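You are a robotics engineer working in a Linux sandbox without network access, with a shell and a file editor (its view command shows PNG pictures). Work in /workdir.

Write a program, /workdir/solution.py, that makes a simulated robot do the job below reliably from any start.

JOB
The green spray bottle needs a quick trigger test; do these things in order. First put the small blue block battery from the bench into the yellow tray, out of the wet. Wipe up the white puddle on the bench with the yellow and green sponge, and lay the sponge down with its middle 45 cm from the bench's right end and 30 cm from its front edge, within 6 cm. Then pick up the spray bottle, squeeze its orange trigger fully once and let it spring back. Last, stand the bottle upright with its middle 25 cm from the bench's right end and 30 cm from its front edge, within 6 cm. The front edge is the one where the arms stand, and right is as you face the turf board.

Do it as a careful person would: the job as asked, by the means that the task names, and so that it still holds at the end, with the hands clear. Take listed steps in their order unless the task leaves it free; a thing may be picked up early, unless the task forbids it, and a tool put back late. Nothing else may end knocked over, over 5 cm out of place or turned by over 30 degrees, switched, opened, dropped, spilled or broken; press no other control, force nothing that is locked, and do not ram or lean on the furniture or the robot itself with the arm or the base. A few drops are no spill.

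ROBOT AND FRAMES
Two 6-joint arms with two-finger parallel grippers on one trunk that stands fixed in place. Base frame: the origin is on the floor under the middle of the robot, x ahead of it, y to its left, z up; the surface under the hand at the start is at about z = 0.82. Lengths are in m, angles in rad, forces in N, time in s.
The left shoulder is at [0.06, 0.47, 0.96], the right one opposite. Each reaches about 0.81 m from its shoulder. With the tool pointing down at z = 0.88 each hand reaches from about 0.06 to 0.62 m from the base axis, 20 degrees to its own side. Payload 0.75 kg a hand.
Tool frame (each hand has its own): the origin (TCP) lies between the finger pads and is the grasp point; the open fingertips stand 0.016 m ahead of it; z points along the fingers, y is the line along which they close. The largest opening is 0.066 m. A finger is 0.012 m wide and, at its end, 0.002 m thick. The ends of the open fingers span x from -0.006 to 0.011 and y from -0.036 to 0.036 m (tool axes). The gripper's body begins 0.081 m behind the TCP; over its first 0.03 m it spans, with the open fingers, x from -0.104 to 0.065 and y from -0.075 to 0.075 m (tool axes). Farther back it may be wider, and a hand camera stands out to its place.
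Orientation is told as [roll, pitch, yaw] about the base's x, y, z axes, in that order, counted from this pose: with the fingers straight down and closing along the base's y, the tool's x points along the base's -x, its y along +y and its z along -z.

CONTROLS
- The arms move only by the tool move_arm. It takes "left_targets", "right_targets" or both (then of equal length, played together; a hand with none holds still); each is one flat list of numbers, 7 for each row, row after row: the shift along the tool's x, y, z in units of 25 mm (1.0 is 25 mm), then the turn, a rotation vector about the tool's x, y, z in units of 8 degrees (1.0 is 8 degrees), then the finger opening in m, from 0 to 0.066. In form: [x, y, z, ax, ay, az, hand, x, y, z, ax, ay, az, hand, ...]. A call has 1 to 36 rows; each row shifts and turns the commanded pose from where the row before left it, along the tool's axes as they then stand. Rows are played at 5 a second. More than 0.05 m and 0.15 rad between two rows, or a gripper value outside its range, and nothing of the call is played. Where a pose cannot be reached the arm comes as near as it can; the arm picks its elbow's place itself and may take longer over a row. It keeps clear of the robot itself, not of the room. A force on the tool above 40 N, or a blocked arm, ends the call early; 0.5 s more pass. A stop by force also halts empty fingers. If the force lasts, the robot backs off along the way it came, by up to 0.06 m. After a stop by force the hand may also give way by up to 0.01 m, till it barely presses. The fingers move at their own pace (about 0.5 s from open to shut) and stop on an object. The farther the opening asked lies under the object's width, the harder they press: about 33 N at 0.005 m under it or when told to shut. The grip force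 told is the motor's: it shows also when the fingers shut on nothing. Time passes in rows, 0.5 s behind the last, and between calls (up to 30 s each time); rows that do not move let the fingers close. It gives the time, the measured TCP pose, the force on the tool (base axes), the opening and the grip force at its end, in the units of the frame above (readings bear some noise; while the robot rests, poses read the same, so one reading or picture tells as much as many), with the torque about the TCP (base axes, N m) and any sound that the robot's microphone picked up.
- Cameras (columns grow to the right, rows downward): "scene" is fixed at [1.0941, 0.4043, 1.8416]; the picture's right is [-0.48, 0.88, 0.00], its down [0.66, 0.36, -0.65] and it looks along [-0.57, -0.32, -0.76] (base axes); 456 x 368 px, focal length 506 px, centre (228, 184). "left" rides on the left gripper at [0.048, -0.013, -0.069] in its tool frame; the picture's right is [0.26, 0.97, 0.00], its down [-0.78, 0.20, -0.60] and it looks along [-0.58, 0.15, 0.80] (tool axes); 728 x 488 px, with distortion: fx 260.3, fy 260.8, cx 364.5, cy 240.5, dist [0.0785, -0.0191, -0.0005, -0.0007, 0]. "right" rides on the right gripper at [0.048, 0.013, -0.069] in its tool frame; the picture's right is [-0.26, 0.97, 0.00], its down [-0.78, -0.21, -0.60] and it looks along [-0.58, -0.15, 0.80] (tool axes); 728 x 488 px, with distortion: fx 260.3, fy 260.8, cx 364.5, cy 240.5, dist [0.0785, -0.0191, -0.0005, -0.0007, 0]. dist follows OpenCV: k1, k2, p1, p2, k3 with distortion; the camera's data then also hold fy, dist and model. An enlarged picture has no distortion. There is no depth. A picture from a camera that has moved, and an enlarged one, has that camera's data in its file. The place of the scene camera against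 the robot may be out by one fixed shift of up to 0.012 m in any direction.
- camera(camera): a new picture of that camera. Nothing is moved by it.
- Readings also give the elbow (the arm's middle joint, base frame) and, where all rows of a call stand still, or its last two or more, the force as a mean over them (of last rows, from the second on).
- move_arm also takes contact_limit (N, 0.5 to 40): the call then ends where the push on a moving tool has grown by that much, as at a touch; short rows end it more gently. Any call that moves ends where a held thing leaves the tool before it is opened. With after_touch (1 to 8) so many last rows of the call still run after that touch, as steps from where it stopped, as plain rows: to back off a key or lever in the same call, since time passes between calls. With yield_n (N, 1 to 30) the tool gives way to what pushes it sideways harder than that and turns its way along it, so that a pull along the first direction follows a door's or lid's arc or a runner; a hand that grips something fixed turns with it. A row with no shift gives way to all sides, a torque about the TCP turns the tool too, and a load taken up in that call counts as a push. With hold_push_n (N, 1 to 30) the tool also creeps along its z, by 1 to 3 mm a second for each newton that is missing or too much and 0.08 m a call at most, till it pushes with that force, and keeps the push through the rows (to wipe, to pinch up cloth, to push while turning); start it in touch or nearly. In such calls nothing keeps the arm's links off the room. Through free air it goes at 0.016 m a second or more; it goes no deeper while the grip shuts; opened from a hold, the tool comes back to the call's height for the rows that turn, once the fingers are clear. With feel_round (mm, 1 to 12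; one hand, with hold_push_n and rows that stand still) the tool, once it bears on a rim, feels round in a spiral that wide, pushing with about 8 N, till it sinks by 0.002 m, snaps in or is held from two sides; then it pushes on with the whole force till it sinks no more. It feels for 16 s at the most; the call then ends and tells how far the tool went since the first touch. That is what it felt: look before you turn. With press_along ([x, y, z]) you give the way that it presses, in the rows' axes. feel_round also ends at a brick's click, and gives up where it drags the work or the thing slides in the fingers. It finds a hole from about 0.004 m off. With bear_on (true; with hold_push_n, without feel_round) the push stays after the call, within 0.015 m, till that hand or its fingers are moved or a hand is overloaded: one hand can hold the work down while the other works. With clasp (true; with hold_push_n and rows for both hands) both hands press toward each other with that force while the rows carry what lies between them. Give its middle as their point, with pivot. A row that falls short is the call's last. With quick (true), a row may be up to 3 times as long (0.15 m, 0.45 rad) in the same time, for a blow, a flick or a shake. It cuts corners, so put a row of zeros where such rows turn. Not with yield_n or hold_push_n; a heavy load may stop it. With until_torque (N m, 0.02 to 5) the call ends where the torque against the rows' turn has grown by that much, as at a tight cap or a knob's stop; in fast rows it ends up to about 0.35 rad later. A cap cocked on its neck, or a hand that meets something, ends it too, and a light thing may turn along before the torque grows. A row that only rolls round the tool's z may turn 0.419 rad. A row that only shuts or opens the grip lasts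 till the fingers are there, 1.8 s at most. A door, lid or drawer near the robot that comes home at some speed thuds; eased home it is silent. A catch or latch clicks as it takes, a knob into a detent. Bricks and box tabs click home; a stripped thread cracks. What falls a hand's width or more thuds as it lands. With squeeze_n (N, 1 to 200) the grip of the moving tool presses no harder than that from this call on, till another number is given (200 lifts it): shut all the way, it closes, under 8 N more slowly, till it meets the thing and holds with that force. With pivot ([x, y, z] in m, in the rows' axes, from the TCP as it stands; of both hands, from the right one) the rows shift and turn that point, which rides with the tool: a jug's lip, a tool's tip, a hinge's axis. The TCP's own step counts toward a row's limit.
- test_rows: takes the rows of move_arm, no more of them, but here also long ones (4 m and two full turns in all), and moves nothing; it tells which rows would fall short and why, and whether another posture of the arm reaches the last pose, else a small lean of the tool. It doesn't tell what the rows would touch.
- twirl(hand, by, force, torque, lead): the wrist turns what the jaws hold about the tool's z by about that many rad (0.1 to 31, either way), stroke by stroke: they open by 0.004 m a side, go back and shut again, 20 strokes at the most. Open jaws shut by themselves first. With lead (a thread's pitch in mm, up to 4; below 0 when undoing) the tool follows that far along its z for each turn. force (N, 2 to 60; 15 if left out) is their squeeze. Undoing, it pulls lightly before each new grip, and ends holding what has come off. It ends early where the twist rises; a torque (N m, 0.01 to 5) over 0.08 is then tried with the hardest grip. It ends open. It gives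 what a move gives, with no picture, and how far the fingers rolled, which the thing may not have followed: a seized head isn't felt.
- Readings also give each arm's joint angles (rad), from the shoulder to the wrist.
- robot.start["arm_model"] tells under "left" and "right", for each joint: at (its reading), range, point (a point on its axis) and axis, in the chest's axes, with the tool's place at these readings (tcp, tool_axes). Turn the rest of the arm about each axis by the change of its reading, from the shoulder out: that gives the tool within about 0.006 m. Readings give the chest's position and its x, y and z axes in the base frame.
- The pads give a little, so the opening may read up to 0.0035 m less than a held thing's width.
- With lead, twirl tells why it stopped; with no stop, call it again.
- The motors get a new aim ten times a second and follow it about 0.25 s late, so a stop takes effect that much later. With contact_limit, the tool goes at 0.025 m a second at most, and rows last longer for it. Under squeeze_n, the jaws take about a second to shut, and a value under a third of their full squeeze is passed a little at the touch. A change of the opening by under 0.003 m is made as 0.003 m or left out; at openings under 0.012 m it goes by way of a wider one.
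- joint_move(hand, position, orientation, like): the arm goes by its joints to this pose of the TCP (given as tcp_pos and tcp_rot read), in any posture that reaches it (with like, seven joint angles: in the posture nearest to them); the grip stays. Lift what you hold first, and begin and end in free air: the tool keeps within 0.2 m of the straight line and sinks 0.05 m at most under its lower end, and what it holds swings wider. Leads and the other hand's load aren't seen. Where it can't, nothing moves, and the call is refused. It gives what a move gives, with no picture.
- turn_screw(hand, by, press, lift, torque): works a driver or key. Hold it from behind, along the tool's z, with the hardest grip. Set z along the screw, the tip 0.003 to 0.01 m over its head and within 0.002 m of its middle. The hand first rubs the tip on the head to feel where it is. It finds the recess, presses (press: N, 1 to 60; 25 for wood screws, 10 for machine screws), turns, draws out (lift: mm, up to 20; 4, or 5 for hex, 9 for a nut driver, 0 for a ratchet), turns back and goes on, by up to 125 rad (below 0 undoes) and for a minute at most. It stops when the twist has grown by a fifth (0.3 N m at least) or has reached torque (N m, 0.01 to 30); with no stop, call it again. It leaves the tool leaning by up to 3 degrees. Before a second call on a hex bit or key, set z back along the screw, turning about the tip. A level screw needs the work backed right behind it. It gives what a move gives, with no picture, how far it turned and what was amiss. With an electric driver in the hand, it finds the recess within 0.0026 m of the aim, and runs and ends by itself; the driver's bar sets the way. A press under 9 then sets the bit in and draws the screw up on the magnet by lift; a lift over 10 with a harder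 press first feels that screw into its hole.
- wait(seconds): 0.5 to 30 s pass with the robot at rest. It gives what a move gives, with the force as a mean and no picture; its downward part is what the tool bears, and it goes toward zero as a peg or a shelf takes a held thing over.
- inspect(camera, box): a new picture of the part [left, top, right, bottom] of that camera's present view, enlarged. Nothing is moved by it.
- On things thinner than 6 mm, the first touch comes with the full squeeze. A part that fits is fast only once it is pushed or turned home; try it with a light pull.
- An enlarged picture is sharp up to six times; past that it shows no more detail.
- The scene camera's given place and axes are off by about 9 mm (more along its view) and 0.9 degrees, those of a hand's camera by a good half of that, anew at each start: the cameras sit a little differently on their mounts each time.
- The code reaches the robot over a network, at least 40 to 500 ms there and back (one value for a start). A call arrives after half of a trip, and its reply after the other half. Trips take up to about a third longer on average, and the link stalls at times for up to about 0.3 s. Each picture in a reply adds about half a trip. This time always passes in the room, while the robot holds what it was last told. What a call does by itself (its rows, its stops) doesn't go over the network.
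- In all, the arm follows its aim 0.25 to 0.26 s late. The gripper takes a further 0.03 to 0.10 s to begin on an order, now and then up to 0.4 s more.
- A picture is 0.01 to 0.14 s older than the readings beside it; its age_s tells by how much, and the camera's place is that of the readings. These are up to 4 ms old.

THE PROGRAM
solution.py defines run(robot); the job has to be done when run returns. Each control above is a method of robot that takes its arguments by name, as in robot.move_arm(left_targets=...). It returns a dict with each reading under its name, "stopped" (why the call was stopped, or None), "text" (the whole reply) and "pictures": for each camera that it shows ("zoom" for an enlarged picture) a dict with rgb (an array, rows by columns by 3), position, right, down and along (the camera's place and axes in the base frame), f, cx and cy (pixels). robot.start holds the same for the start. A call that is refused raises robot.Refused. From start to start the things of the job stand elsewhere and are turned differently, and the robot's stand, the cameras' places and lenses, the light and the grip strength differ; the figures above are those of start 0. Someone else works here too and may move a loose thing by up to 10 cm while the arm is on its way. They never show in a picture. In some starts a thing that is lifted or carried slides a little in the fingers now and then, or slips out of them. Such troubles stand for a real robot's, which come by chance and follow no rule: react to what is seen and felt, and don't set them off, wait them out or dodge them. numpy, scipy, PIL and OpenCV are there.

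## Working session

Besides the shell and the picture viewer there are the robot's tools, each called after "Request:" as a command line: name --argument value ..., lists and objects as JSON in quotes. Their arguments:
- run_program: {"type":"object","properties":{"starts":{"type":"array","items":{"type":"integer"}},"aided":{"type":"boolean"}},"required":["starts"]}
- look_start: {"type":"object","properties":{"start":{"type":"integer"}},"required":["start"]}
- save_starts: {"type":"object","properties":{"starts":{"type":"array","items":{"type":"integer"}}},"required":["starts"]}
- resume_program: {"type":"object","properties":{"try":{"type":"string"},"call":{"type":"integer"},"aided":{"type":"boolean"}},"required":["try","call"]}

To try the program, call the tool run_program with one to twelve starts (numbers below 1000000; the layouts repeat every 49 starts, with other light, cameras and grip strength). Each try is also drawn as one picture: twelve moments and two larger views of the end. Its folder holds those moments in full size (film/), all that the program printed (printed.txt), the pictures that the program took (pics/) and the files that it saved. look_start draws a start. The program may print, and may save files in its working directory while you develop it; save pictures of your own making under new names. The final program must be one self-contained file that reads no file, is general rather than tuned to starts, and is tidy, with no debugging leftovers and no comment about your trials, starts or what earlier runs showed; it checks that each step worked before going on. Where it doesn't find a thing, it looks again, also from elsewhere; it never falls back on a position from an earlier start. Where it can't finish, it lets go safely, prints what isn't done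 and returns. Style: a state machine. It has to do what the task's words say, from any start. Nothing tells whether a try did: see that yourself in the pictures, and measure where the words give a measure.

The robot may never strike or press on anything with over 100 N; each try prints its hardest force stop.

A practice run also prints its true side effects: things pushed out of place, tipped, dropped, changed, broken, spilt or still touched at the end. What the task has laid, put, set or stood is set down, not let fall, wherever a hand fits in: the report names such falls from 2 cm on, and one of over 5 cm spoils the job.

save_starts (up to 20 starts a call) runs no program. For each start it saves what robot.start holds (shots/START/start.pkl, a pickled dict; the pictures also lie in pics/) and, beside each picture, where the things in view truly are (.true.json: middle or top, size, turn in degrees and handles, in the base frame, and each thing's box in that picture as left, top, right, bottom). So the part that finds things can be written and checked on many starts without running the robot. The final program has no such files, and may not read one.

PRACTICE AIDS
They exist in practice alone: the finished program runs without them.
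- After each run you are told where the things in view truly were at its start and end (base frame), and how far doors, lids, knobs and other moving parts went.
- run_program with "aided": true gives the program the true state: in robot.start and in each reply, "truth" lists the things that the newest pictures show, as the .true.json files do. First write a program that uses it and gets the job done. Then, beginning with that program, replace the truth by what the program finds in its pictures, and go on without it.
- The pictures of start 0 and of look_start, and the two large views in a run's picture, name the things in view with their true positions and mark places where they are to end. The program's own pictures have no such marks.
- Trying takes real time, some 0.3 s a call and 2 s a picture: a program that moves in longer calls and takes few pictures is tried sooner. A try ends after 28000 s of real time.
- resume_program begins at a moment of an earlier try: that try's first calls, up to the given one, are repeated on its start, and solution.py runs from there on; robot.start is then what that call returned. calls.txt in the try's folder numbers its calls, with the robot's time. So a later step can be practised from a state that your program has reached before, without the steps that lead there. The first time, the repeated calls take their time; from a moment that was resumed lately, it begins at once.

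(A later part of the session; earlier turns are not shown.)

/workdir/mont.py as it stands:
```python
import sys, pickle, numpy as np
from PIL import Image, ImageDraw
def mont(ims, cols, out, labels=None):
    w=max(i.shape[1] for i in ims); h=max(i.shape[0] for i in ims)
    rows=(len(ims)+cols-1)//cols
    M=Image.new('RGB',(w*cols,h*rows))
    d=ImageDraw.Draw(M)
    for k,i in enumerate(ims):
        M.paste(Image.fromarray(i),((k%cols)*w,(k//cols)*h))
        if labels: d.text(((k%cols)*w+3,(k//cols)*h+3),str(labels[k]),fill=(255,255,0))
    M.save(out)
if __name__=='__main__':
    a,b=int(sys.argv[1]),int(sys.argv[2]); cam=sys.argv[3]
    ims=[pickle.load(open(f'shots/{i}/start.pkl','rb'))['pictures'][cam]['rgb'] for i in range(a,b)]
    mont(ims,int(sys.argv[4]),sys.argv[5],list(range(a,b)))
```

View /workdir/v/z.png

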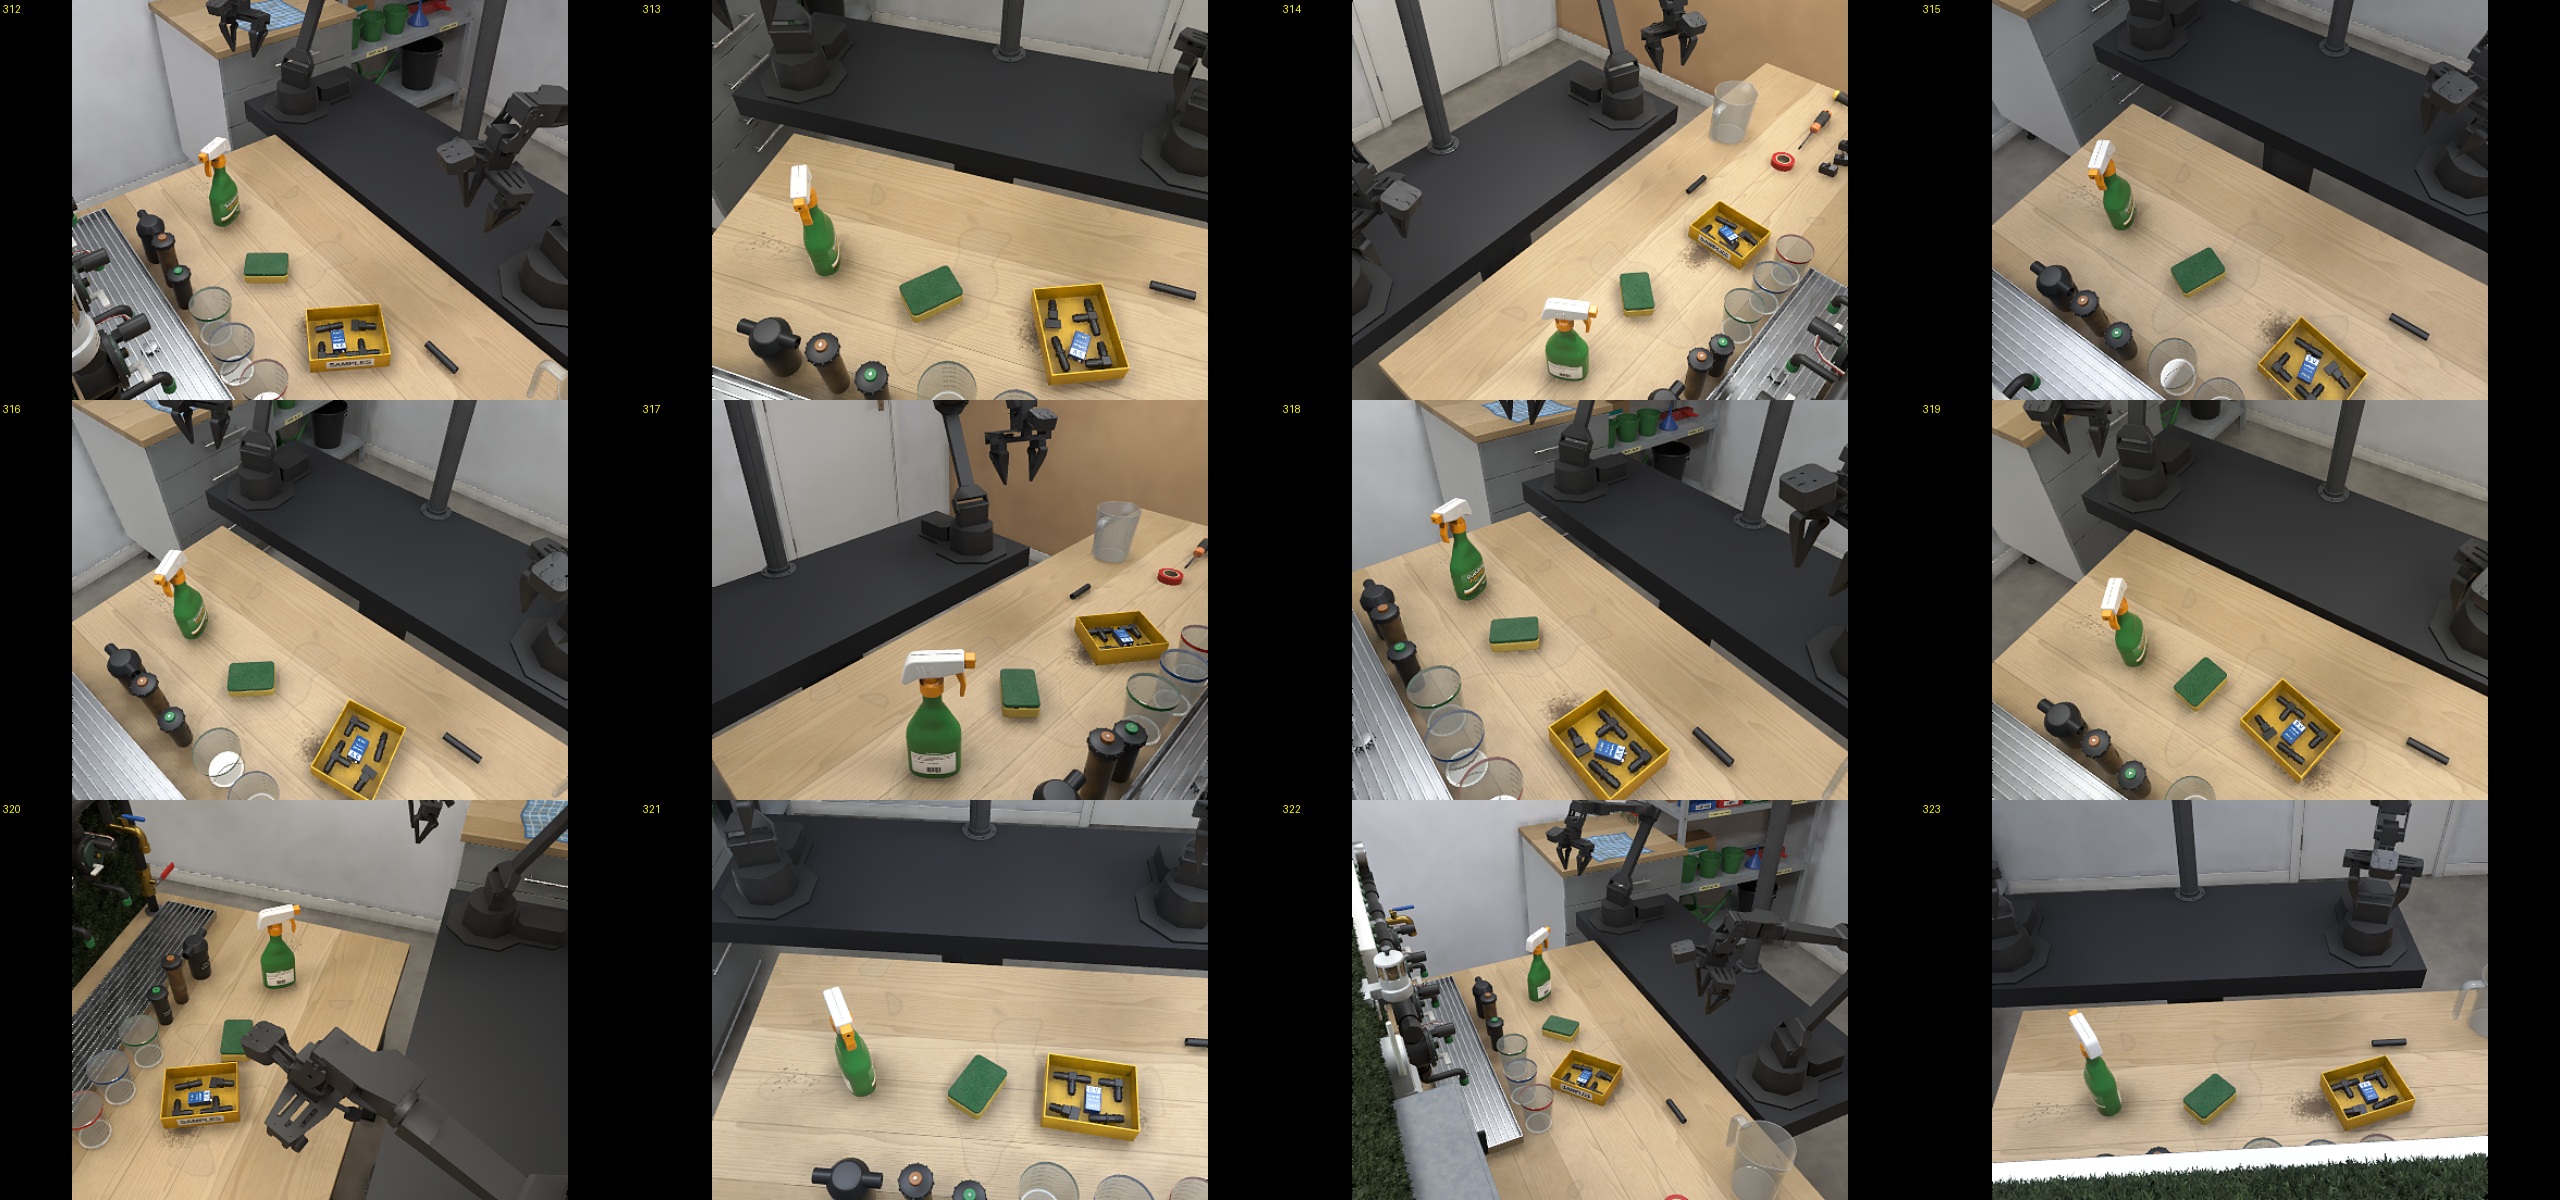

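```bash
cd /workdir && md5sum solution.py && python3 - <<'EOF'
import glob,cv2,numpy as np
from mont import mont
F=sorted(glob.glob('runs/054_start320/pics/*.png'))
F=F[3:8][2:4]+F[-5:][2:4]
mont([cv2.resize(cv2.imread(f)[...,::-1],None,fx=.55,fy=.55,interpolation=cv2.INTER_AREA) for f in F],2,'v/z.png',[f.split('/')[-1] for f in F])
EOF
```

```text
c49b5884f65a2da6b20a581cbdbd29ea  solution.py
```

View /workdir/v/z.png

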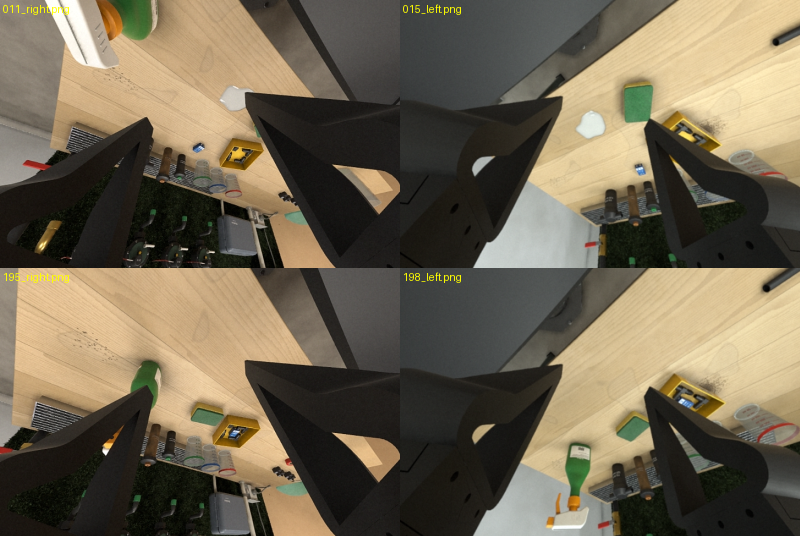

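Request:
run_program --starts '[325,326,327,328,329,330,331,332,333,334,335,336]'

```text
start 325: the program ran to its end; ended at 278 s after 158 calls; force stops 0; side effects: none; picture: runs/055_start325/film.png
truly, at the start (base frame, m): block battery middle [0.568, -0.033, 0.828], turned -172.0 degrees; samples tray middle [0.531, 0.249, 0.84], turned 22.0 degrees; sponge middle [0.314, 0.056, 0.836]; bench top top [0.615, 0.32, 0.82], turned -90.0 degrees; small spray bottle trigger middle [0.295, -0.248, 1.0], turned to -0.0 degrees (shut 0.0, open 20.0); small spray bottle middle [0.292, -0.218, 0.932], turned 96.0 degrees; barbed elbow middle [0.505, 0.213, 0.831], turned 22.0 degrees; barbed joiner middle [0.491, 0.267, 0.831], turned 30.0 degrees; barbed tee middle [0.566, 0.238, 0.831], turned 22.0 degrees; barbed end stop middle [0.556, 0.291, 0.831], turned 12.0 degrees; pipe offcut middle [0.404, 0.4, 0.828], turned -90.0 degrees; filter head middle [0.724, -0.18, 0.917], turned -90.0 degrees; sprinkler cap with the brown nozzle middle [0.729, -0.085, 0.946], turned -90.0 degrees; catch cup middle [0.719, 0.09, 0.868], turned -90.0 degrees; filter bowl middle [0.724, -0.18, 0.861], turned -90.0 degrees; sprinkler cap with the green nozzle middle [0.734, -0.015, 0.911], turned -90.0 degrees
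truly, at the end (base frame, m): block battery middle [0.526, 0.245, 0.831], turned -128.0 degrees; samples tray middle [0.533, 0.249, 0.84], turned 22.0 degrees; sponge middle [0.525, -0.017, 0.836]; bench top top [0.615, 0.32, 0.82], turned -90.0 degrees; small spray bottle trigger middle [0.578, -0.186, 1.0], turned to -0.0 degrees (shut 0.0, open 20.0); small spray bottle middle [0.551, -0.201, 0.932], turned -151.0 degrees; pipe offcut middle [0.404, 0.4, 0.828], turned -90.0 degrees; measuring jug middle [0.36, 0.635, 0.892], turned -90.0 degrees; barbed joiner middle [0.493, 0.267, 0.831], turned 30.0 degrees; barbed elbow middle [0.507, 0.213, 0.831], turned 22.0 degrees; barbed end stop middle [0.558, 0.291, 0.831], turned 12.0 degrees; barbed tee middle [0.568, 0.238, 0.831], turned 22.0 degrees
truly, parts that move: small spray bottle trigger turns from 0 (shut) to 20 (open) degrees: -0 at the start, -0 to 20 on the way, -0 at the end; sprinkler riser with the brown nozzle slides from 0 (shut) to 80 (open) mm: -0 at the start, -0 to -0 on the way, -0 at the end; sprinkler riser with the green nozzle slides from 0 (shut) to 45 (open) mm: -0 at the start, -0 to -0 on the way, -0 at the end

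start 326: the program ran to its end; ended at 353 s after 182 calls; force stops 0; side effects: none; picture: runs/055_start326/film.png
truly, at the start (base frame, m): block battery middle [0.634, 0.074, 0.828], turned -23.0 degrees; samples tray middle [0.51, 0.339, 0.84], turned -2.0 degrees; sponge middle [0.281, 0.115, 0.836]; bench top top [0.615, 0.37, 0.82], turned -90.0 degrees; small spray bottle trigger middle [0.441, -0.26, 1.0], turned to -0.0 degrees (shut 0.0, open 20.0); small spray bottle middle [0.453, -0.232, 0.932], turned 67.0 degrees; barbed elbow middle [0.471, 0.317, 0.831], turned -2.0 degrees; barbed tee middle [0.537, 0.315, 0.831], turned -2.0 degrees; barbed joiner middle [0.481, 0.372, 0.831], turned 6.0 degrees; pipe offcut middle [0.403, 0.45, 0.828], turned -90.0 degrees; barbed end stop middle [0.55, 0.367, 0.831], turned -12.0 degrees; catch cup middle [0.718, 0.14, 0.868], turned -90.0 degrees; sprinkler cap with the green nozzle middle [0.733, 0.035, 0.911], turned -90.0 degrees
truly, at the end (base frame, m): block battery middle [0.505, 0.341, 0.831], turned 88.0 degrees; samples tray middle [0.513, 0.338, 0.84], turned -2.0 degrees; sponge middle [0.547, 0.05, 0.836]; bench top top [0.615, 0.37, 0.82], turned -90.0 degrees; small spray bottle trigger middle [0.49, -0.187, 1.0], turned to -0.0 degrees (shut 0.0, open 20.0); small spray bottle middle [0.517, -0.171, 0.932], turned 30.0 degrees; pipe offcut middle [0.403, 0.45, 0.828], turned -90.0 degrees; barbed joiner middle [0.484, 0.371, 0.831], turned 6.0 degrees; barbed elbow middle [0.474, 0.316, 0.831], turned -2.0 degrees; measuring jug middle [0.36, 0.685, 0.892], turned -90.0 degrees; barbed tee middle [0.54, 0.314, 0.831], turned -2.0 degrees; barbed end stop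 middle [0.553, 0.366, 0.831], turned -12.0 degrees
truly, parts that move: small spray bottle trigger turns from 0 (shut) to 20 (open) degrees: -0 at the start, -0 to 20 on the way, -0 at the end; sprinkler riser with the brown nozzle slides from 0 (shut) to 80 (open) mm: -0 at the start, -0 to -0 on the way, -0 at the end; sprinkler riser with the green nozzle slides from 0 (shut) to 45 (open) mm: -0 at the start, -0 to -0 on the way, -0 at the end

start 327: the program ran to its end; ended at 281 s after 153 calls; force stops 0; side effects: none; picture: runs/055_start327/film.png
truly, at the start (base frame, m): block battery middle [0.544, 0.005, 0.828], turned 58.0 degrees; samples tray middle [0.58, 0.275, 0.84], turned -104.0 degrees; sponge middle [0.379, 0.239, 0.836]; bench top top [0.615, 0.32, 0.82], turned -90.0 degrees; small spray bottle trigger middle [0.354, -0.222, 1.0], turned to -0.0 degrees (shut 0.0, open 20.0); small spray bottle middle [0.331, -0.243, 0.932], turned -137.0 degrees; barbed tee middle [0.551, 0.253, 0.831], turned -104.0 degrees; pipe offcut middle [0.398, 0.4, 0.828], turned -90.0 degrees; barbed end stop middle [0.599, 0.23, 0.831], turned -114.0 degrees; filter head middle [0.718, -0.18, 0.917], turned -90.0 degrees; barbed elbow middle [0.567, 0.317, 0.831], turned -104.0 degrees; sprinkler cap with the brown nozzle middle [0.723, -0.085, 0.946], turned -90.0 degrees
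truly, at the end (base frame, m): block battery middle [0.585, 0.28, 0.831], turned 75.0 degrees; samples tray middle [0.584, 0.274, 0.84], turned -104.0 degrees; sponge middle [0.532, -0.01, 0.836]; bench top top [0.615, 0.32, 0.82], turned -90.0 degrees; small spray bottle trigger middle [0.57, -0.182, 1.0], turned to -0.0 degrees (shut 0.0, open 20.0); small spray bottle middle [0.544, -0.198, 0.932], turned -149.0 degrees; pipe offcut middle [0.398, 0.4, 0.828], turned -90.0 degrees; measuring jug middle [0.36, 0.635, 0.892], turned -90.0 degrees; barbed elbow middle [0.571, 0.316, 0.831], turned -104.0 degrees; barbed tee middle [0.555, 0.252, 0.831], turned -104.0 degrees
truly, parts that move: small spray bottle trigger turns from 0 (shut) to 20 (open) degrees: -0 at the start, -0 to 20 on the way, -0 at the end; sprinkler riser with the brown nozzle slides from 0 (shut) to 80 (open) mm: -0 at the start, -0 to -0 on the way, -0 at the end; sprinkler riser with the green nozzle slides from 0 (shut) to 45 (open) mm: -0 at the start, -0 to -0 on the way, -0 at the end

start 328: the program ran to its end; ended at 358 s after 221 calls; force stops 0; side effects: none; picture: runs/055_start328/film.png
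truly, at the start (base frame, m): block battery middle [0.634, 0.109, 0.828], turned -161.0 degrees; samples tray middle [0.571, 0.339, 0.84], turned 35.0 degrees; sponge middle [0.411, 0.307, 0.836]; small spray bottle trigger middle [0.509, -0.106, 1.0], turned to -0.0 degrees (shut 0.0, open 20.0); small spray bottle middle [0.497, -0.078, 0.932], turned 113.0 degrees; barbed joiner middle [0.528, 0.348, 0.831], turned 43.0 degrees; barbed elbow middle [0.553, 0.298, 0.831], turned 35.0 degrees; barbed tee middle [0.607, 0.336, 0.831], turned 35.0 degrees; barbed end stop middle [0.586, 0.386, 0.831], turned 25.0 degrees; pipe offcut middle [0.468, 0.5, 0.828], turned -90.0 degrees
truly, at the end (base frame, m): block battery middle [0.571, 0.332, 0.831], turned -113.0 degrees; samples tray middle [0.572, 0.339, 0.84], turned 35.0 degrees; sponge middle [0.596, 0.106, 0.836]; bench top top [0.665, 0.42, 0.82], turned -90.0 degrees; small spray bottle trigger middle [0.605, -0.088, 1.0], turned to -0.0 degrees (shut 0.0, open 20.0); small spray bottle middle [0.579, -0.103, 0.932], turned -149.0 degrees; pipe offcut middle [0.468, 0.5, 0.828], turned -90.0 degrees; barbed joiner middle [0.529, 0.348, 0.831], turned 43.0 degrees; barbed elbow middle [0.555, 0.298, 0.831], turned 35.0 degrees; barbed end stop middle [0.587, 0.386, 0.831], turned 25.0 degrees; barbed tee middle [0.608, 0.336, 0.831], turned 39.0 degrees
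truly, parts that move: small spray bottle trigger turns from 0 (shut) to 20 (open) degrees: -0 at the start, -0 to 20 on the way, -0 at the end; sprinkler riser with the green nozzle slides from 0 (shut) to 45 (open) mm: -0 at the start, -0 to -0 on the way, -0 at the end; sprinkler riser with the brown nozzle slides from 0 (shut) to 80 (open) mm: -0 at the start, -0 to -0 on the way, -0 at the end
put_bottle_aside: the bottle is not in sight

start 329: the program ran to its end; ended at 531 s after 221 calls; force stops 0; side effects: sponge was laid on the spill, not wiped over it; picture: runs/055_start329/film.png
truly, at the start (base frame, m): block battery middle [0.622, -0.123, 0.828], turned -119.0 degrees; samples tray middle [0.632, 0.274, 0.84], turned 143.0 degrees; sponge middle [0.352, 0.068, 0.836]; bench top top [0.665, 0.32, 0.82], turned -90.0 degrees; small spray bottle trigger middle [0.468, -0.169, 1.0], turned to -0.0 degrees (shut 0.0, open 20.0); small spray bottle middle [0.463, -0.2, 0.932], turned -99.0 degrees; barbed end stop middle [0.583, 0.273, 0.831], turned 133.0 degrees; barbed joiner middle [0.637, 0.23, 0.831], turned 151.0 degrees; pipe offcut middle [0.462, 0.4, 0.828], turned -90.0 degrees; barbed tee middle [0.623, 0.309, 0.831], turned 143.0 degrees; filter head middle [0.782, -0.18, 0.917], turned -90.0 degrees; barbed elbow middle [0.676, 0.27, 0.831], turned 143.0 degrees
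truly, at the end (base frame, m): block battery middle [0.611, -0.135, 0.828], turned -131.0 degrees; samples tray middle [0.632, 0.274, 0.84], turned 143.0 degrees; sponge middle [0.352, 0.068, 0.836]; bench top top [0.665, 0.32, 0.82], turned -90.0 degrees; small spray bottle trigger middle [0.468, -0.169, 1.0], turned to -0.0 degrees (shut 0.0, open 20.0); small spray bottle middle [0.463, -0.2, 0.932], turned -99.0 degrees; pipe offcut middle [0.462, 0.4, 0.828], turned -90.0 degrees; measuring jug middle [0.41, 0.635, 0.892], turned -90.0 degrees; barbed end stop middle [0.583, 0.273, 0.831], turned 133.0 degrees
truly, parts that move: small spray bottle trigger turns from 0 (shut) to 20 (open) degrees: -0 at the start, -0 to -0 on the way, -0 at the end; sprinkler riser with the brown nozzle slides from 0 (shut) to 80 (open) mm: -0 at the start, -0 to -0 on the way, -0 at the end; sprinkler riser with the green nozzle slides from 0 (shut) to 45 (open) mm: -0 at the start, -0 to -0 on the way, -0 at the end; drip line bleed lever turns from 0 (shut) to 90 (open) degrees: 0 at the start, 0 to 0 on the way, 0 at the end
hand_on: the right arm has no free way
pick_battery: the jaws missed the battery
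pick_battery: the right arm has no free way
pick_battery: the right arm has no free way
pick_battery: the right arm has no free way
pick_battery: the right arm has no free way
pick_battery: the right arm has no free way
pick_battery: the right arm has no free way
pick_battery: the right arm has no free way
pick_battery: the right arm has no free way
not done: put the battery into the tray
not done: wipe up the puddle
not done: lay the sponge in its place
not done: squeeze the trigger
not done: stand the bottle in its place

start 330: the program ran to its end; ended at 264 s after 172 calls; force stops 0; side effects: none; picture: runs/055_start330/film.png
truly, at the start (base frame, m): block battery middle [0.51, 0.029, 0.828], turned -37.0 degrees; samples tray middle [0.436, 0.256, 0.84], turned 11.0 degrees; sponge middle [0.254, 0.217, 0.836]; small spray bottle trigger middle [0.297, -0.246, 1.0], turned to -0.0 degrees (shut 0.0, open 20.0); small spray bottle middle [0.315, -0.27, 0.932], turned -53.0 degrees; barbed elbow middle [0.403, 0.226, 0.831], turned 11.0 degrees; barbed joiner middle [0.4, 0.282, 0.831], turned 19.0 degrees; barbed tee middle [0.468, 0.239, 0.831], turned 11.0 degrees; barbed end stop middle [0.469, 0.292, 0.831], turned 1.0 degrees; catch cup middle [0.657, 0.14, 0.868], turned -90.0 degrees; sprinkler cap with the green nozzle middle [0.672, 0.035, 0.911], turned -90.0 degrees; sprinkler cap with the brown nozzle middle [0.667, -0.035, 0.946], turned -90.0 degrees; sprinkler riser with the green nozzle middle [0.672, 0.035, 0.882], slid to -0.0 (shut 0.0, open 0.045); pipe offcut middle [0.342, 0.45, 0.828], turned -90.0 degrees; catch cup middle [0.667, 0.24, 0.868], turned -90.0 degrees; short pop-up sprinkler middle [0.672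, 0.035, 0.862], turned -90.0 degrees
truly, at the end (base frame, m): block battery middle [0.427, 0.252, 0.831], turned 26.0 degrees; samples tray middle [0.437, 0.256, 0.84], turned 11.0 degrees; sponge middle [0.494, 0.046, 0.836]; bench top top [0.565, 0.37, 0.82], turned -90.0 degrees; small spray bottle trigger middle [0.519, -0.149, 1.0], turned to -0.0 degrees (shut 0.0, open 20.0); small spray bottle middle [0.492, -0.163, 0.933], turned -151.0 degrees; pipe offcut middle [0.342, 0.45, 0.828], turned -90.0 degrees; barbed joiner middle [0.401, 0.281, 0.831], turned 19.0 degrees; barbed elbow middle [0.404, 0.226, 0.831], turned 11.0 degrees; barbed end stop middle [0.469, 0.292, 0.831], turned 1.0 degrees; barbed tee middle [0.468, 0.238, 0.831], turned 11.0 degrees
truly, parts that move: small spray bottle trigger turns from 0 (shut) to 20 (open) degrees: -0 at the start, -0 to 20 on the way, -0 at the end; sprinkler riser with the green nozzle slides from 0 (shut) to 45 (open) mm: -0 at the start, -0 to -0 on the way, -0 at the end; sprinkler riser with the brown nozzle slides from 0 (shut) to 80 (open) mm: -0 at the start, -0 to -0 on the way, -0 at the end

start 331: the program ran to its end; ended at 283 s after 182 calls; force stops 0; side effects: none; picture: runs/055_start331/film.png
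truly, at the start (base frame, m): block battery middle [0.662, -0.103, 0.828], turned -91.0 degrees; samples tray middle [0.485, 0.21, 0.84], turned -168.0 degrees; sponge middle [0.281, 0.056, 0.836]; bench top top [0.615, 0.27, 0.82], turned -90.0 degrees; small spray bottle trigger middle [0.31, -0.27, 1.0], turned to -0.0 degrees (shut 0.0, open 20.0); small spray bottle middle [0.283, -0.286, 0.932], turned -149.0 degrees; barbed end stop middle [0.453, 0.173, 0.831], turned -178.0 degrees; barbed tee middle [0.453, 0.226, 0.831], turned -168.0 degrees; barbed joiner middle [0.521, 0.185, 0.831], turned -160.0 degrees; barbed elbow middle [0.517, 0.24, 0.831], turned -168.0 degrees; pipe offcut middle [0.418, 0.35, 0.828], turned -90.0 degrees
truly, at the end (base frame, m): block battery middle [0.495, 0.21, 0.831], turned -151.0 degrees; samples tray middle [0.485, 0.209, 0.84], turned -168.0 degrees; sponge middle [0.523, -0.033, 0.836]; bench top top [0.615, 0.27, 0.82], turned -90.0 degrees; small spray bottle trigger middle [0.563, -0.228, 1.0], turned to -0.0 degrees (shut 0.0, open 20.0); small spray bottle middle [0.536, -0.243, 0.932], turned -149.0 degrees; pipe offcut middle [0.418, 0.35, 0.828], turned -90.0 degrees; barbed tee middle [0.453, 0.226, 0.831], turned -168.0 degrees; barbed end stop middle [0.453, 0.172, 0.831], turned -178.0 degrees; barbed elbow middle [0.518, 0.24, 0.831], turned -168.0 degrees; barbed joiner middle [0.521, 0.184, 0.831], turned -160.0 degrees; insulating tape middle [0.545, 0.585, 0.829], turned -90.0 degrees
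truly, parts that move: small spray bottle trigger turns from 0 (shut) to 20 (open) degrees: -0 at the start, -0 to 20 on the way, -0 at the end; sprinkler riser with the brown nozzle slides from 0 (shut) to 80 (open) mm: -0 at the start, -0 to -0 on the way, -0 at the end; sprinkler riser with the green nozzle slides from 0 (shut) to 45 (open) mm: -0 at the start, -0 to -0 on the way, -0 at the end

start 332: the program ran to its end; ended at 291 s after 165 calls; force stops 0; side effects: none; picture: runs/055_start332/film.png
truly, at the start (base frame, m): block battery middle [0.572, 0.024, 0.828], turned -111.0 degrees; samples tray middle [0.528, 0.319, 0.84], turned -61.0 degrees; sponge middle [0.343, 0.167, 0.836]; bench top top [0.615, 0.37, 0.82], turned -90.0 degrees; small spray bottle trigger middle [0.344, -0.305, 1.0], turned to -0.0 degrees (shut 0.0, open 20.0); small spray bottle middle [0.367, -0.286, 0.932], turned 40.0 degrees; barbed tee middle [0.522, 0.283, 0.831], turned -61.0 degrees; barbed elbow middle [0.49, 0.341, 0.831], turned -61.0 degrees; barbed end stop middle [0.573, 0.299, 0.831], turned -71.0 degrees; barbed joiner middle [0.541, 0.361, 0.831], turned -53.0 degrees; pipe offcut middle [0.41, 0.45, 0.828], turned -90.0 degrees; filter head middle [0.73, -0.13, 0.917], turned -90.0 degrees; sprinkler cap with the brown nozzle middle [0.735, -0.035, 0.946], turned -90.0 degrees; sprinkler riser with the brown nozzle middle [0.735, -0.035, 0.9], slid to -0.0 (shut 0.0, open 0.08); catch cup middle [0.725, 0.14, 0.868], turned -90.0 degrees; filter bowl middle [0.73, -0.13, 0.861], turned -90.0 degrees
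truly, at the end (base frame, m): block battery middle [0.528, 0.33, 0.831], turned -120.0 degrees; samples tray middle [0.53, 0.32, 0.84], turned -61.0 degrees; sponge middle [0.544, 0.049, 0.836]; bench top top [0.615, 0.37, 0.82], turned -90.0 degrees; small spray bottle trigger middle [0.486, -0.185, 1.0], turned to -0.0 degrees (shut 0.0, open 20.0); small spray bottle middle [0.513, -0.169, 0.932], turned 31.0 degrees; pipe offcut middle [0.41, 0.45, 0.828], turned -90.0 degrees; barbed elbow middle [0.492, 0.341, 0.831], turned -61.0 degrees; measuring jug middle [0.36, 0.685, 0.892], turned -90.0 degrees; barbed tee middle [0.524, 0.284, 0.831], turned -61.0 degrees; barbed joiner middle [0.544, 0.362, 0.831], turned -53.0 degrees; barbed end stop middle [0.575, 0.3, 0.831], turned -71.0 degrees
truly, parts that move: small spray bottle trigger turns from 0 (shut) to 20 (open) degrees: -0 at the start, -0 to 20 on the way, -0 at the end; sprinkler riser with the brown nozzle slides from 0 (shut) to 80 (open) mm: -0 at the start, -0 to -0 on the way, -0 at the end; sprinkler riser with the green nozzle slides from 0 (shut) to 45 (open) mm: -0 at the start, -0 to -0 on the way, -0 at the end; drip line bleed lever turns from 0 (shut) to 90 (open) degrees: 0 at the start, 0 to 0 on the way, 0 at the end

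start 333: the program ran to its end; ended at 335 s after 213 calls; force stops 0; side effects: none; picture: runs/055_start333/film.png
truly, at the start (base frame, m): block battery middle [0.652, 0.078, 0.828], turned -82.0 degrees; samples tray middle [0.54, 0.339, 0.84], turned 0.0 degrees; sponge middle [0.333, 0.218, 0.836]; bench top top [0.665, 0.37, 0.82], turned -90.0 degrees; small spray bottle trigger middle [0.428, -0.183, 1.0], turned to -0.0 degrees (shut 0.0, open 20.0); small spray bottle middle [0.448, -0.16, 0.932], turned 49.0 degrees; barbed elbow middle [0.502, 0.316, 0.831], turned 0.0 degrees; barbed joiner middle [0.51, 0.371, 0.831], turned 8.0 degrees; barbed tee middle [0.568, 0.316, 0.831], turned 0.0 degrees; pipe offcut middle [0.418, 0.45, 0.828], turned -90.0 degrees; barbed end stop middle [0.579, 0.368, 0.831], turned -10.0 degrees; filter head middle [0.738, -0.13, 0.917], turned -90.0 degrees; sprinkler cap with the brown nozzle middle [0.743, -0.035, 0.946], turned -90.0 degrees; sprinkler riser with the brown nozzle middle [0.743, -0.035, 0.9], slid to -0.0 (shut 0.0, open 0.08); filter bowl middle [0.738, -0.13, 0.861], turned -90.0 degrees; tall pop-up sprinkler middle [0.743, -0.035, 0.88], turned -90.0 degrees
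truly, at the end (base frame, m): block battery middle [0.541, 0.338, 0.831], turned -147.0 degrees; samples tray middle [0.542, 0.337, 0.84], turned 0.0 degrees; sponge middle [0.551, 0.037, 0.836]; bench top top [0.665, 0.37, 0.82], turned -90.0 degrees; small spray bottle trigger middle [0.555, -0.163, 1.0], turned to -0.0 degrees (shut 0.0, open 20.0); small spray bottle middle [0.582, -0.148, 0.932], turned 30.0 degrees; pipe offcut middle [0.418, 0.45, 0.828], turned -90.0 degrees; barbed joiner middle [0.512, 0.371, 0.831], turned 13.0 degrees; barbed elbow middle [0.504, 0.315, 0.831], turned 0.0 degrees; measuring jug middle [0.41, 0.685, 0.892], turned -90.0 degrees; barbed tee middle [0.57, 0.314, 0.831], turned 0.0 degrees; barbed end stop middle [0.581, 0.366, 0.831], turned -12.0 degrees
truly, parts that move: small spray bottle trigger turns from 0 (shut) to 20 (open) degrees: -0 at the start, -0 to 20 on the way, -0 at the end; sprinkler riser with the brown nozzle slides from 0 (shut) to 80 (open) mm: -0 at the start, -0 to -0 on the way, -0 at the end; sprinkler riser with the green nozzle slides from 0 (shut) to 45 (open) mm: -0 at the start, -0 to -0 on the way, -0 at the end; drip line bleed lever turns from 0 (shut) to 90 (open) degrees: 0 at the start, 0 to 0 on the way, 0 at the end
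pick_sponge: the sponge has left the fingers

start 334: the program ran to its end; ended at 280 s after 180 calls; force stops 0; side effects: none; picture: runs/055_start334/film.png
truly, at the start (base frame, m): block battery middle [0.63, 0.123, 0.828], turned -41.0 degrees; samples tray middle [0.565, 0.366, 0.84], turned 76.0 degrees; sponge middle [0.435, 0.182, 0.836]; bench top top [0.615, 0.42, 0.82], turned -90.0 degrees; small spray bottle trigger middle [0.322, -0.113, 1.0], turned to -0.0 degrees (shut 0.0, open 20.0); small spray bottle middle [0.293, -0.103, 0.932], turned 160.0 degrees; barbed joiner middle [0.527, 0.344, 0.831], turned 84.0 degrees; barbed elbow middle [0.578, 0.324, 0.831], turned 76.0 degrees; pipe offcut middle [0.412, 0.5, 0.828], turned -90.0 degrees; barbed end stop middle [0.546, 0.411, 0.831], turned 66.0 degrees
truly, at the end (base frame, m): block battery middle [0.563, 0.359, 0.831], turned 90.0 degrees; samples tray middle [0.567, 0.366, 0.84], turned 76.0 degrees; sponge middle [0.541, 0.098, 0.836]; bench top top [0.615, 0.42, 0.82], turned -90.0 degrees; small spray bottle trigger middle [0.572, -0.084, 1.0], turned to -0.0 degrees (shut 0.0, open 20.0); small spray bottle middle [0.55, -0.105, 0.932], turned -137.0 degrees; pipe offcut middle [0.412, 0.5, 0.828], turned -90.0 degrees; barbed joiner middle [0.529, 0.344, 0.831], turned 84.0 degrees; barbed end stop middle [0.548, 0.41, 0.831], turned 66.0 degrees; barbed elbow middle [0.58, 0.323, 0.831], turned 76.0 degrees; barbed tee middle [0.596, 0.387, 0.831], turned 76.0 degrees
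truly, parts that move: small spray bottle trigger turns from 0 (shut) to 20 (open) degrees: -0 at the start, -0 to 20 on the way, -0 at the end; sprinkler riser with the green nozzle slides from 0 (shut) to 45 (open) mm: -0 at the start, -0 to -0 on the way, -0 at the end; sprinkler riser with the brown nozzle slides from 0 (shut) to 80 (open) mm: -0 at the start, -0 to -0 on the way, -0 at the end; drip line bleed lever turns from 0 (shut) to 90 (open) degrees: 0 at the start, 0 to 0 on the way, 0 at the end; blue tap lever turns from 0 (shut) to 90 (open) degrees: 0 at the start, 0 to 0 on the way, 0 at the end

start 335: the program ran to its end; ended at 316 s after 178 calls; force stops 0; side effects: none; picture: runs/055_start335/film.png
truly, at the start (base frame, m): block battery middle [0.543, -0.025, 0.828], turned -167.0 degrees; samples tray middle [0.62, 0.257, 0.84], turned -73.0 degrees; sponge middle [0.467, 0.235, 0.836]; bench top top [0.665, 0.37, 0.82], turned -90.0 degrees; small spray bottle trigger middle [0.41, -0.098, 1.0], turned to -0.0 degrees (shut 0.0, open 20.0); small spray bottle middle [0.415, -0.129, 0.932], turned -81.0 degrees; barbed tee middle [0.606, 0.223, 0.831], turned -73.0 degrees; barbed elbow middle [0.587, 0.286, 0.831], turned -73.0 degrees; barbed end stop middle [0.66, 0.229, 0.831], turned -83.0 degrees; pipe offcut middle [0.468, 0.45, 0.828], turned -90.0 degrees; barbed joiner middle [0.642, 0.295, 0.831], turned -65.0 degrees
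truly, at the end (base frame, m): block battery middle [0.626, 0.26, 0.831], turned -117.0 degrees; samples tray middle [0.621, 0.256, 0.84], turned -73.0 degrees; sponge middle [0.583, 0.047, 0.836]; small spray bottle trigger middle [0.613, -0.13, 1.0], turned to -0.0 degrees (shut 0.0, open 20.0); small spray bottle middle [0.587, -0.146, 0.932], turned -148.0 degrees; pipe offcut middle [0.468, 0.45, 0.828], turned -90.0 degrees; barbed elbow middle [0.588, 0.286, 0.831], turned -73.0 degrees
truly, parts that move: small spray bottle trigger turns from 0 (shut) to 20 (open) degrees: -0 at the start, -0 to 20 on the way, -0 at the end; sprinkler riser with the green nozzle slides from 0 (shut) to 45 (open) mm: -0 at the start, -0 to -0 on the way, -0 at the end; sprinkler riser with the brown nozzle slides from 0 (shut) to 80 (open) mm: -0 at the start, -0 to -0 on the way, -0 at the end; drip line bleed lever turns from 0 (shut) to 90 (open) degrees: 0 at the start, 0 to 0 on the way, 0 at the end; blue tap lever turns from 0 (shut) to 90 (open) degrees: 0 at the start, 0 to 0 on the way, 0 at the end
squeeze_trigger: the bottle has left the fingers

start 336: the program ran to its end; ended at 318 s after 176 calls; force stops 0; side effects: none; picture: runs/055_start336/film.png
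truly, at the start (base frame, m): block battery middle [0.537, -0.038, 0.828], turned -6.0 degrees; samples tray middle [0.485, 0.157, 0.84], turned 105.0 degrees; sponge middle [0.321, 0.133, 0.836]; bench top top [0.565, 0.32, 0.82], turned -90.0 degrees; small spray bottle trigger middle [0.392, -0.209, 1.0], turned to -0.0 degrees (shut 0.0, open 20.0); small spray bottle middle [0.394, -0.179, 0.932], turned 87.0 degrees; barbed joiner middle [0.462, 0.119, 0.831], turned 113.0 degrees; barbed end stop middle [0.446, 0.187, 0.831], turned 95.0 degrees; barbed tee middle [0.5, 0.19, 0.831], turned 105.0 degrees; barbed elbow middle [0.517, 0.126, 0.831], turned 105.0 degrees; pipe offcut middle [0.346, 0.4, 0.828], turned -90.0 degrees; filter head middle [0.666, -0.18, 0.917], turned -90.0 degrees; sprinkler cap with the brown nozzle middle [0.671, -0.085, 0.946], turned -90.0 degrees; sprinkler riser with the brown nozzle middle [0.671, -0.085, 0.9], slid to -0.0 (shut 0.0, open 0.08); catch cup middle [0.661, 0.09, 0.868], turned -90.0 degrees; filter bowl middle [0.666, -0.18, 0.861], turned -90.0 degrees
truly, at the end (base frame, m): block battery middle [0.487, 0.152, 0.831], turned 15.0 degrees; samples tray middle [0.488, 0.154, 0.84], turned 105.0 degrees; sponge middle [0.48, -0.011, 0.836]; bench top top [0.565, 0.32, 0.82], turned -90.0 degrees; small spray bottle trigger middle [0.458, -0.222, 1.0], turned to -0.0 degrees (shut 0.0, open 20.0); small spray bottle middle [0.484, -0.206, 0.932], turned 30.0 degrees; pipe offcut middle [0.346, 0.4, 0.828], turned -90.0 degrees; measuring jug middle [0.31, 0.635, 0.892], turned -90.0 degrees; barbed end stop middle [0.45, 0.184, 0.831], turned 95.0 degrees; barbed tee middle [0.503, 0.188, 0.831], turned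 102.0 degrees; insulating tape middle [0.495, 0.635, 0.829], turned -90.0 degrees; barbed joiner middle [0.466, 0.117, 0.831], turned 113.0 degrees
truly, parts that move: small spray bottle trigger turns from 0 (shut) to 20 (open) degrees: -0 at the start, -0 to 20 on the way, -0 at the end; sprinkler riser with the brown nozzle slides from 0 (shut) to 80 (open) mm: -0 at the start, -0 to -0 on the way, -0 at the end; sprinkler riser with the green nozzle slides from 0 (shut) to 45 (open) mm: -0 at the start, -0 to -0 on the way, -0 at the end; station one bleed lever turns from 0 (shut) to 90 (open) degrees: 0 at the start, 0 to 0 on the way, 0 at the end
```

```bash
cd /workdir && md5sum solution.py old/solution_054.py && wc -l src/*.py && ls runs | tail -15 && cat runs/055_start329/printed.txt && ls runs/055_start329
```

```text
c49b5884f65a2da6b20a581cbdbd29ea  solution.py
c49b5884f65a2da6b20a581cbdbd29ea  old/solution_054.py
   153 src/10_geometry.py
    82 src/20_shapes.py
   490 src/30_vision.py
   251 src/40_arm.py
   129 src/50_plan.py
   127 src/55_bench.py
   314 src/57_grasps.py
   619 src/60_job.py
  2165 total
054_start321
054_start322
054_start323
055_start325
055_start326
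055_start327
055_start328
055_start329
055_start330
055_start331
055_start332
055_start333
055_start334
055_start335
055_start336
hand_on: the right arm has no free way
pick_battery: the jaws missed the battery
pick_battery: the right arm has no free way
pick_battery: the right arm has no free way
pick_battery: the right arm has no free way
pick_battery: the right arm has no free way
pick_battery: the right arm has no free way
pick_battery: the right arm has no free way
pick_battery: the right arm has no free way
pick_battery: the right arm has no free way
not done: put the battery into the tray
not done: wipe up the puddle
not done: lay the sponge in its place
not done: squeeze the trigger
not done: stand the bottle in its place
calls.txt
film
film.png
pics
printed.txt
solution.py
```

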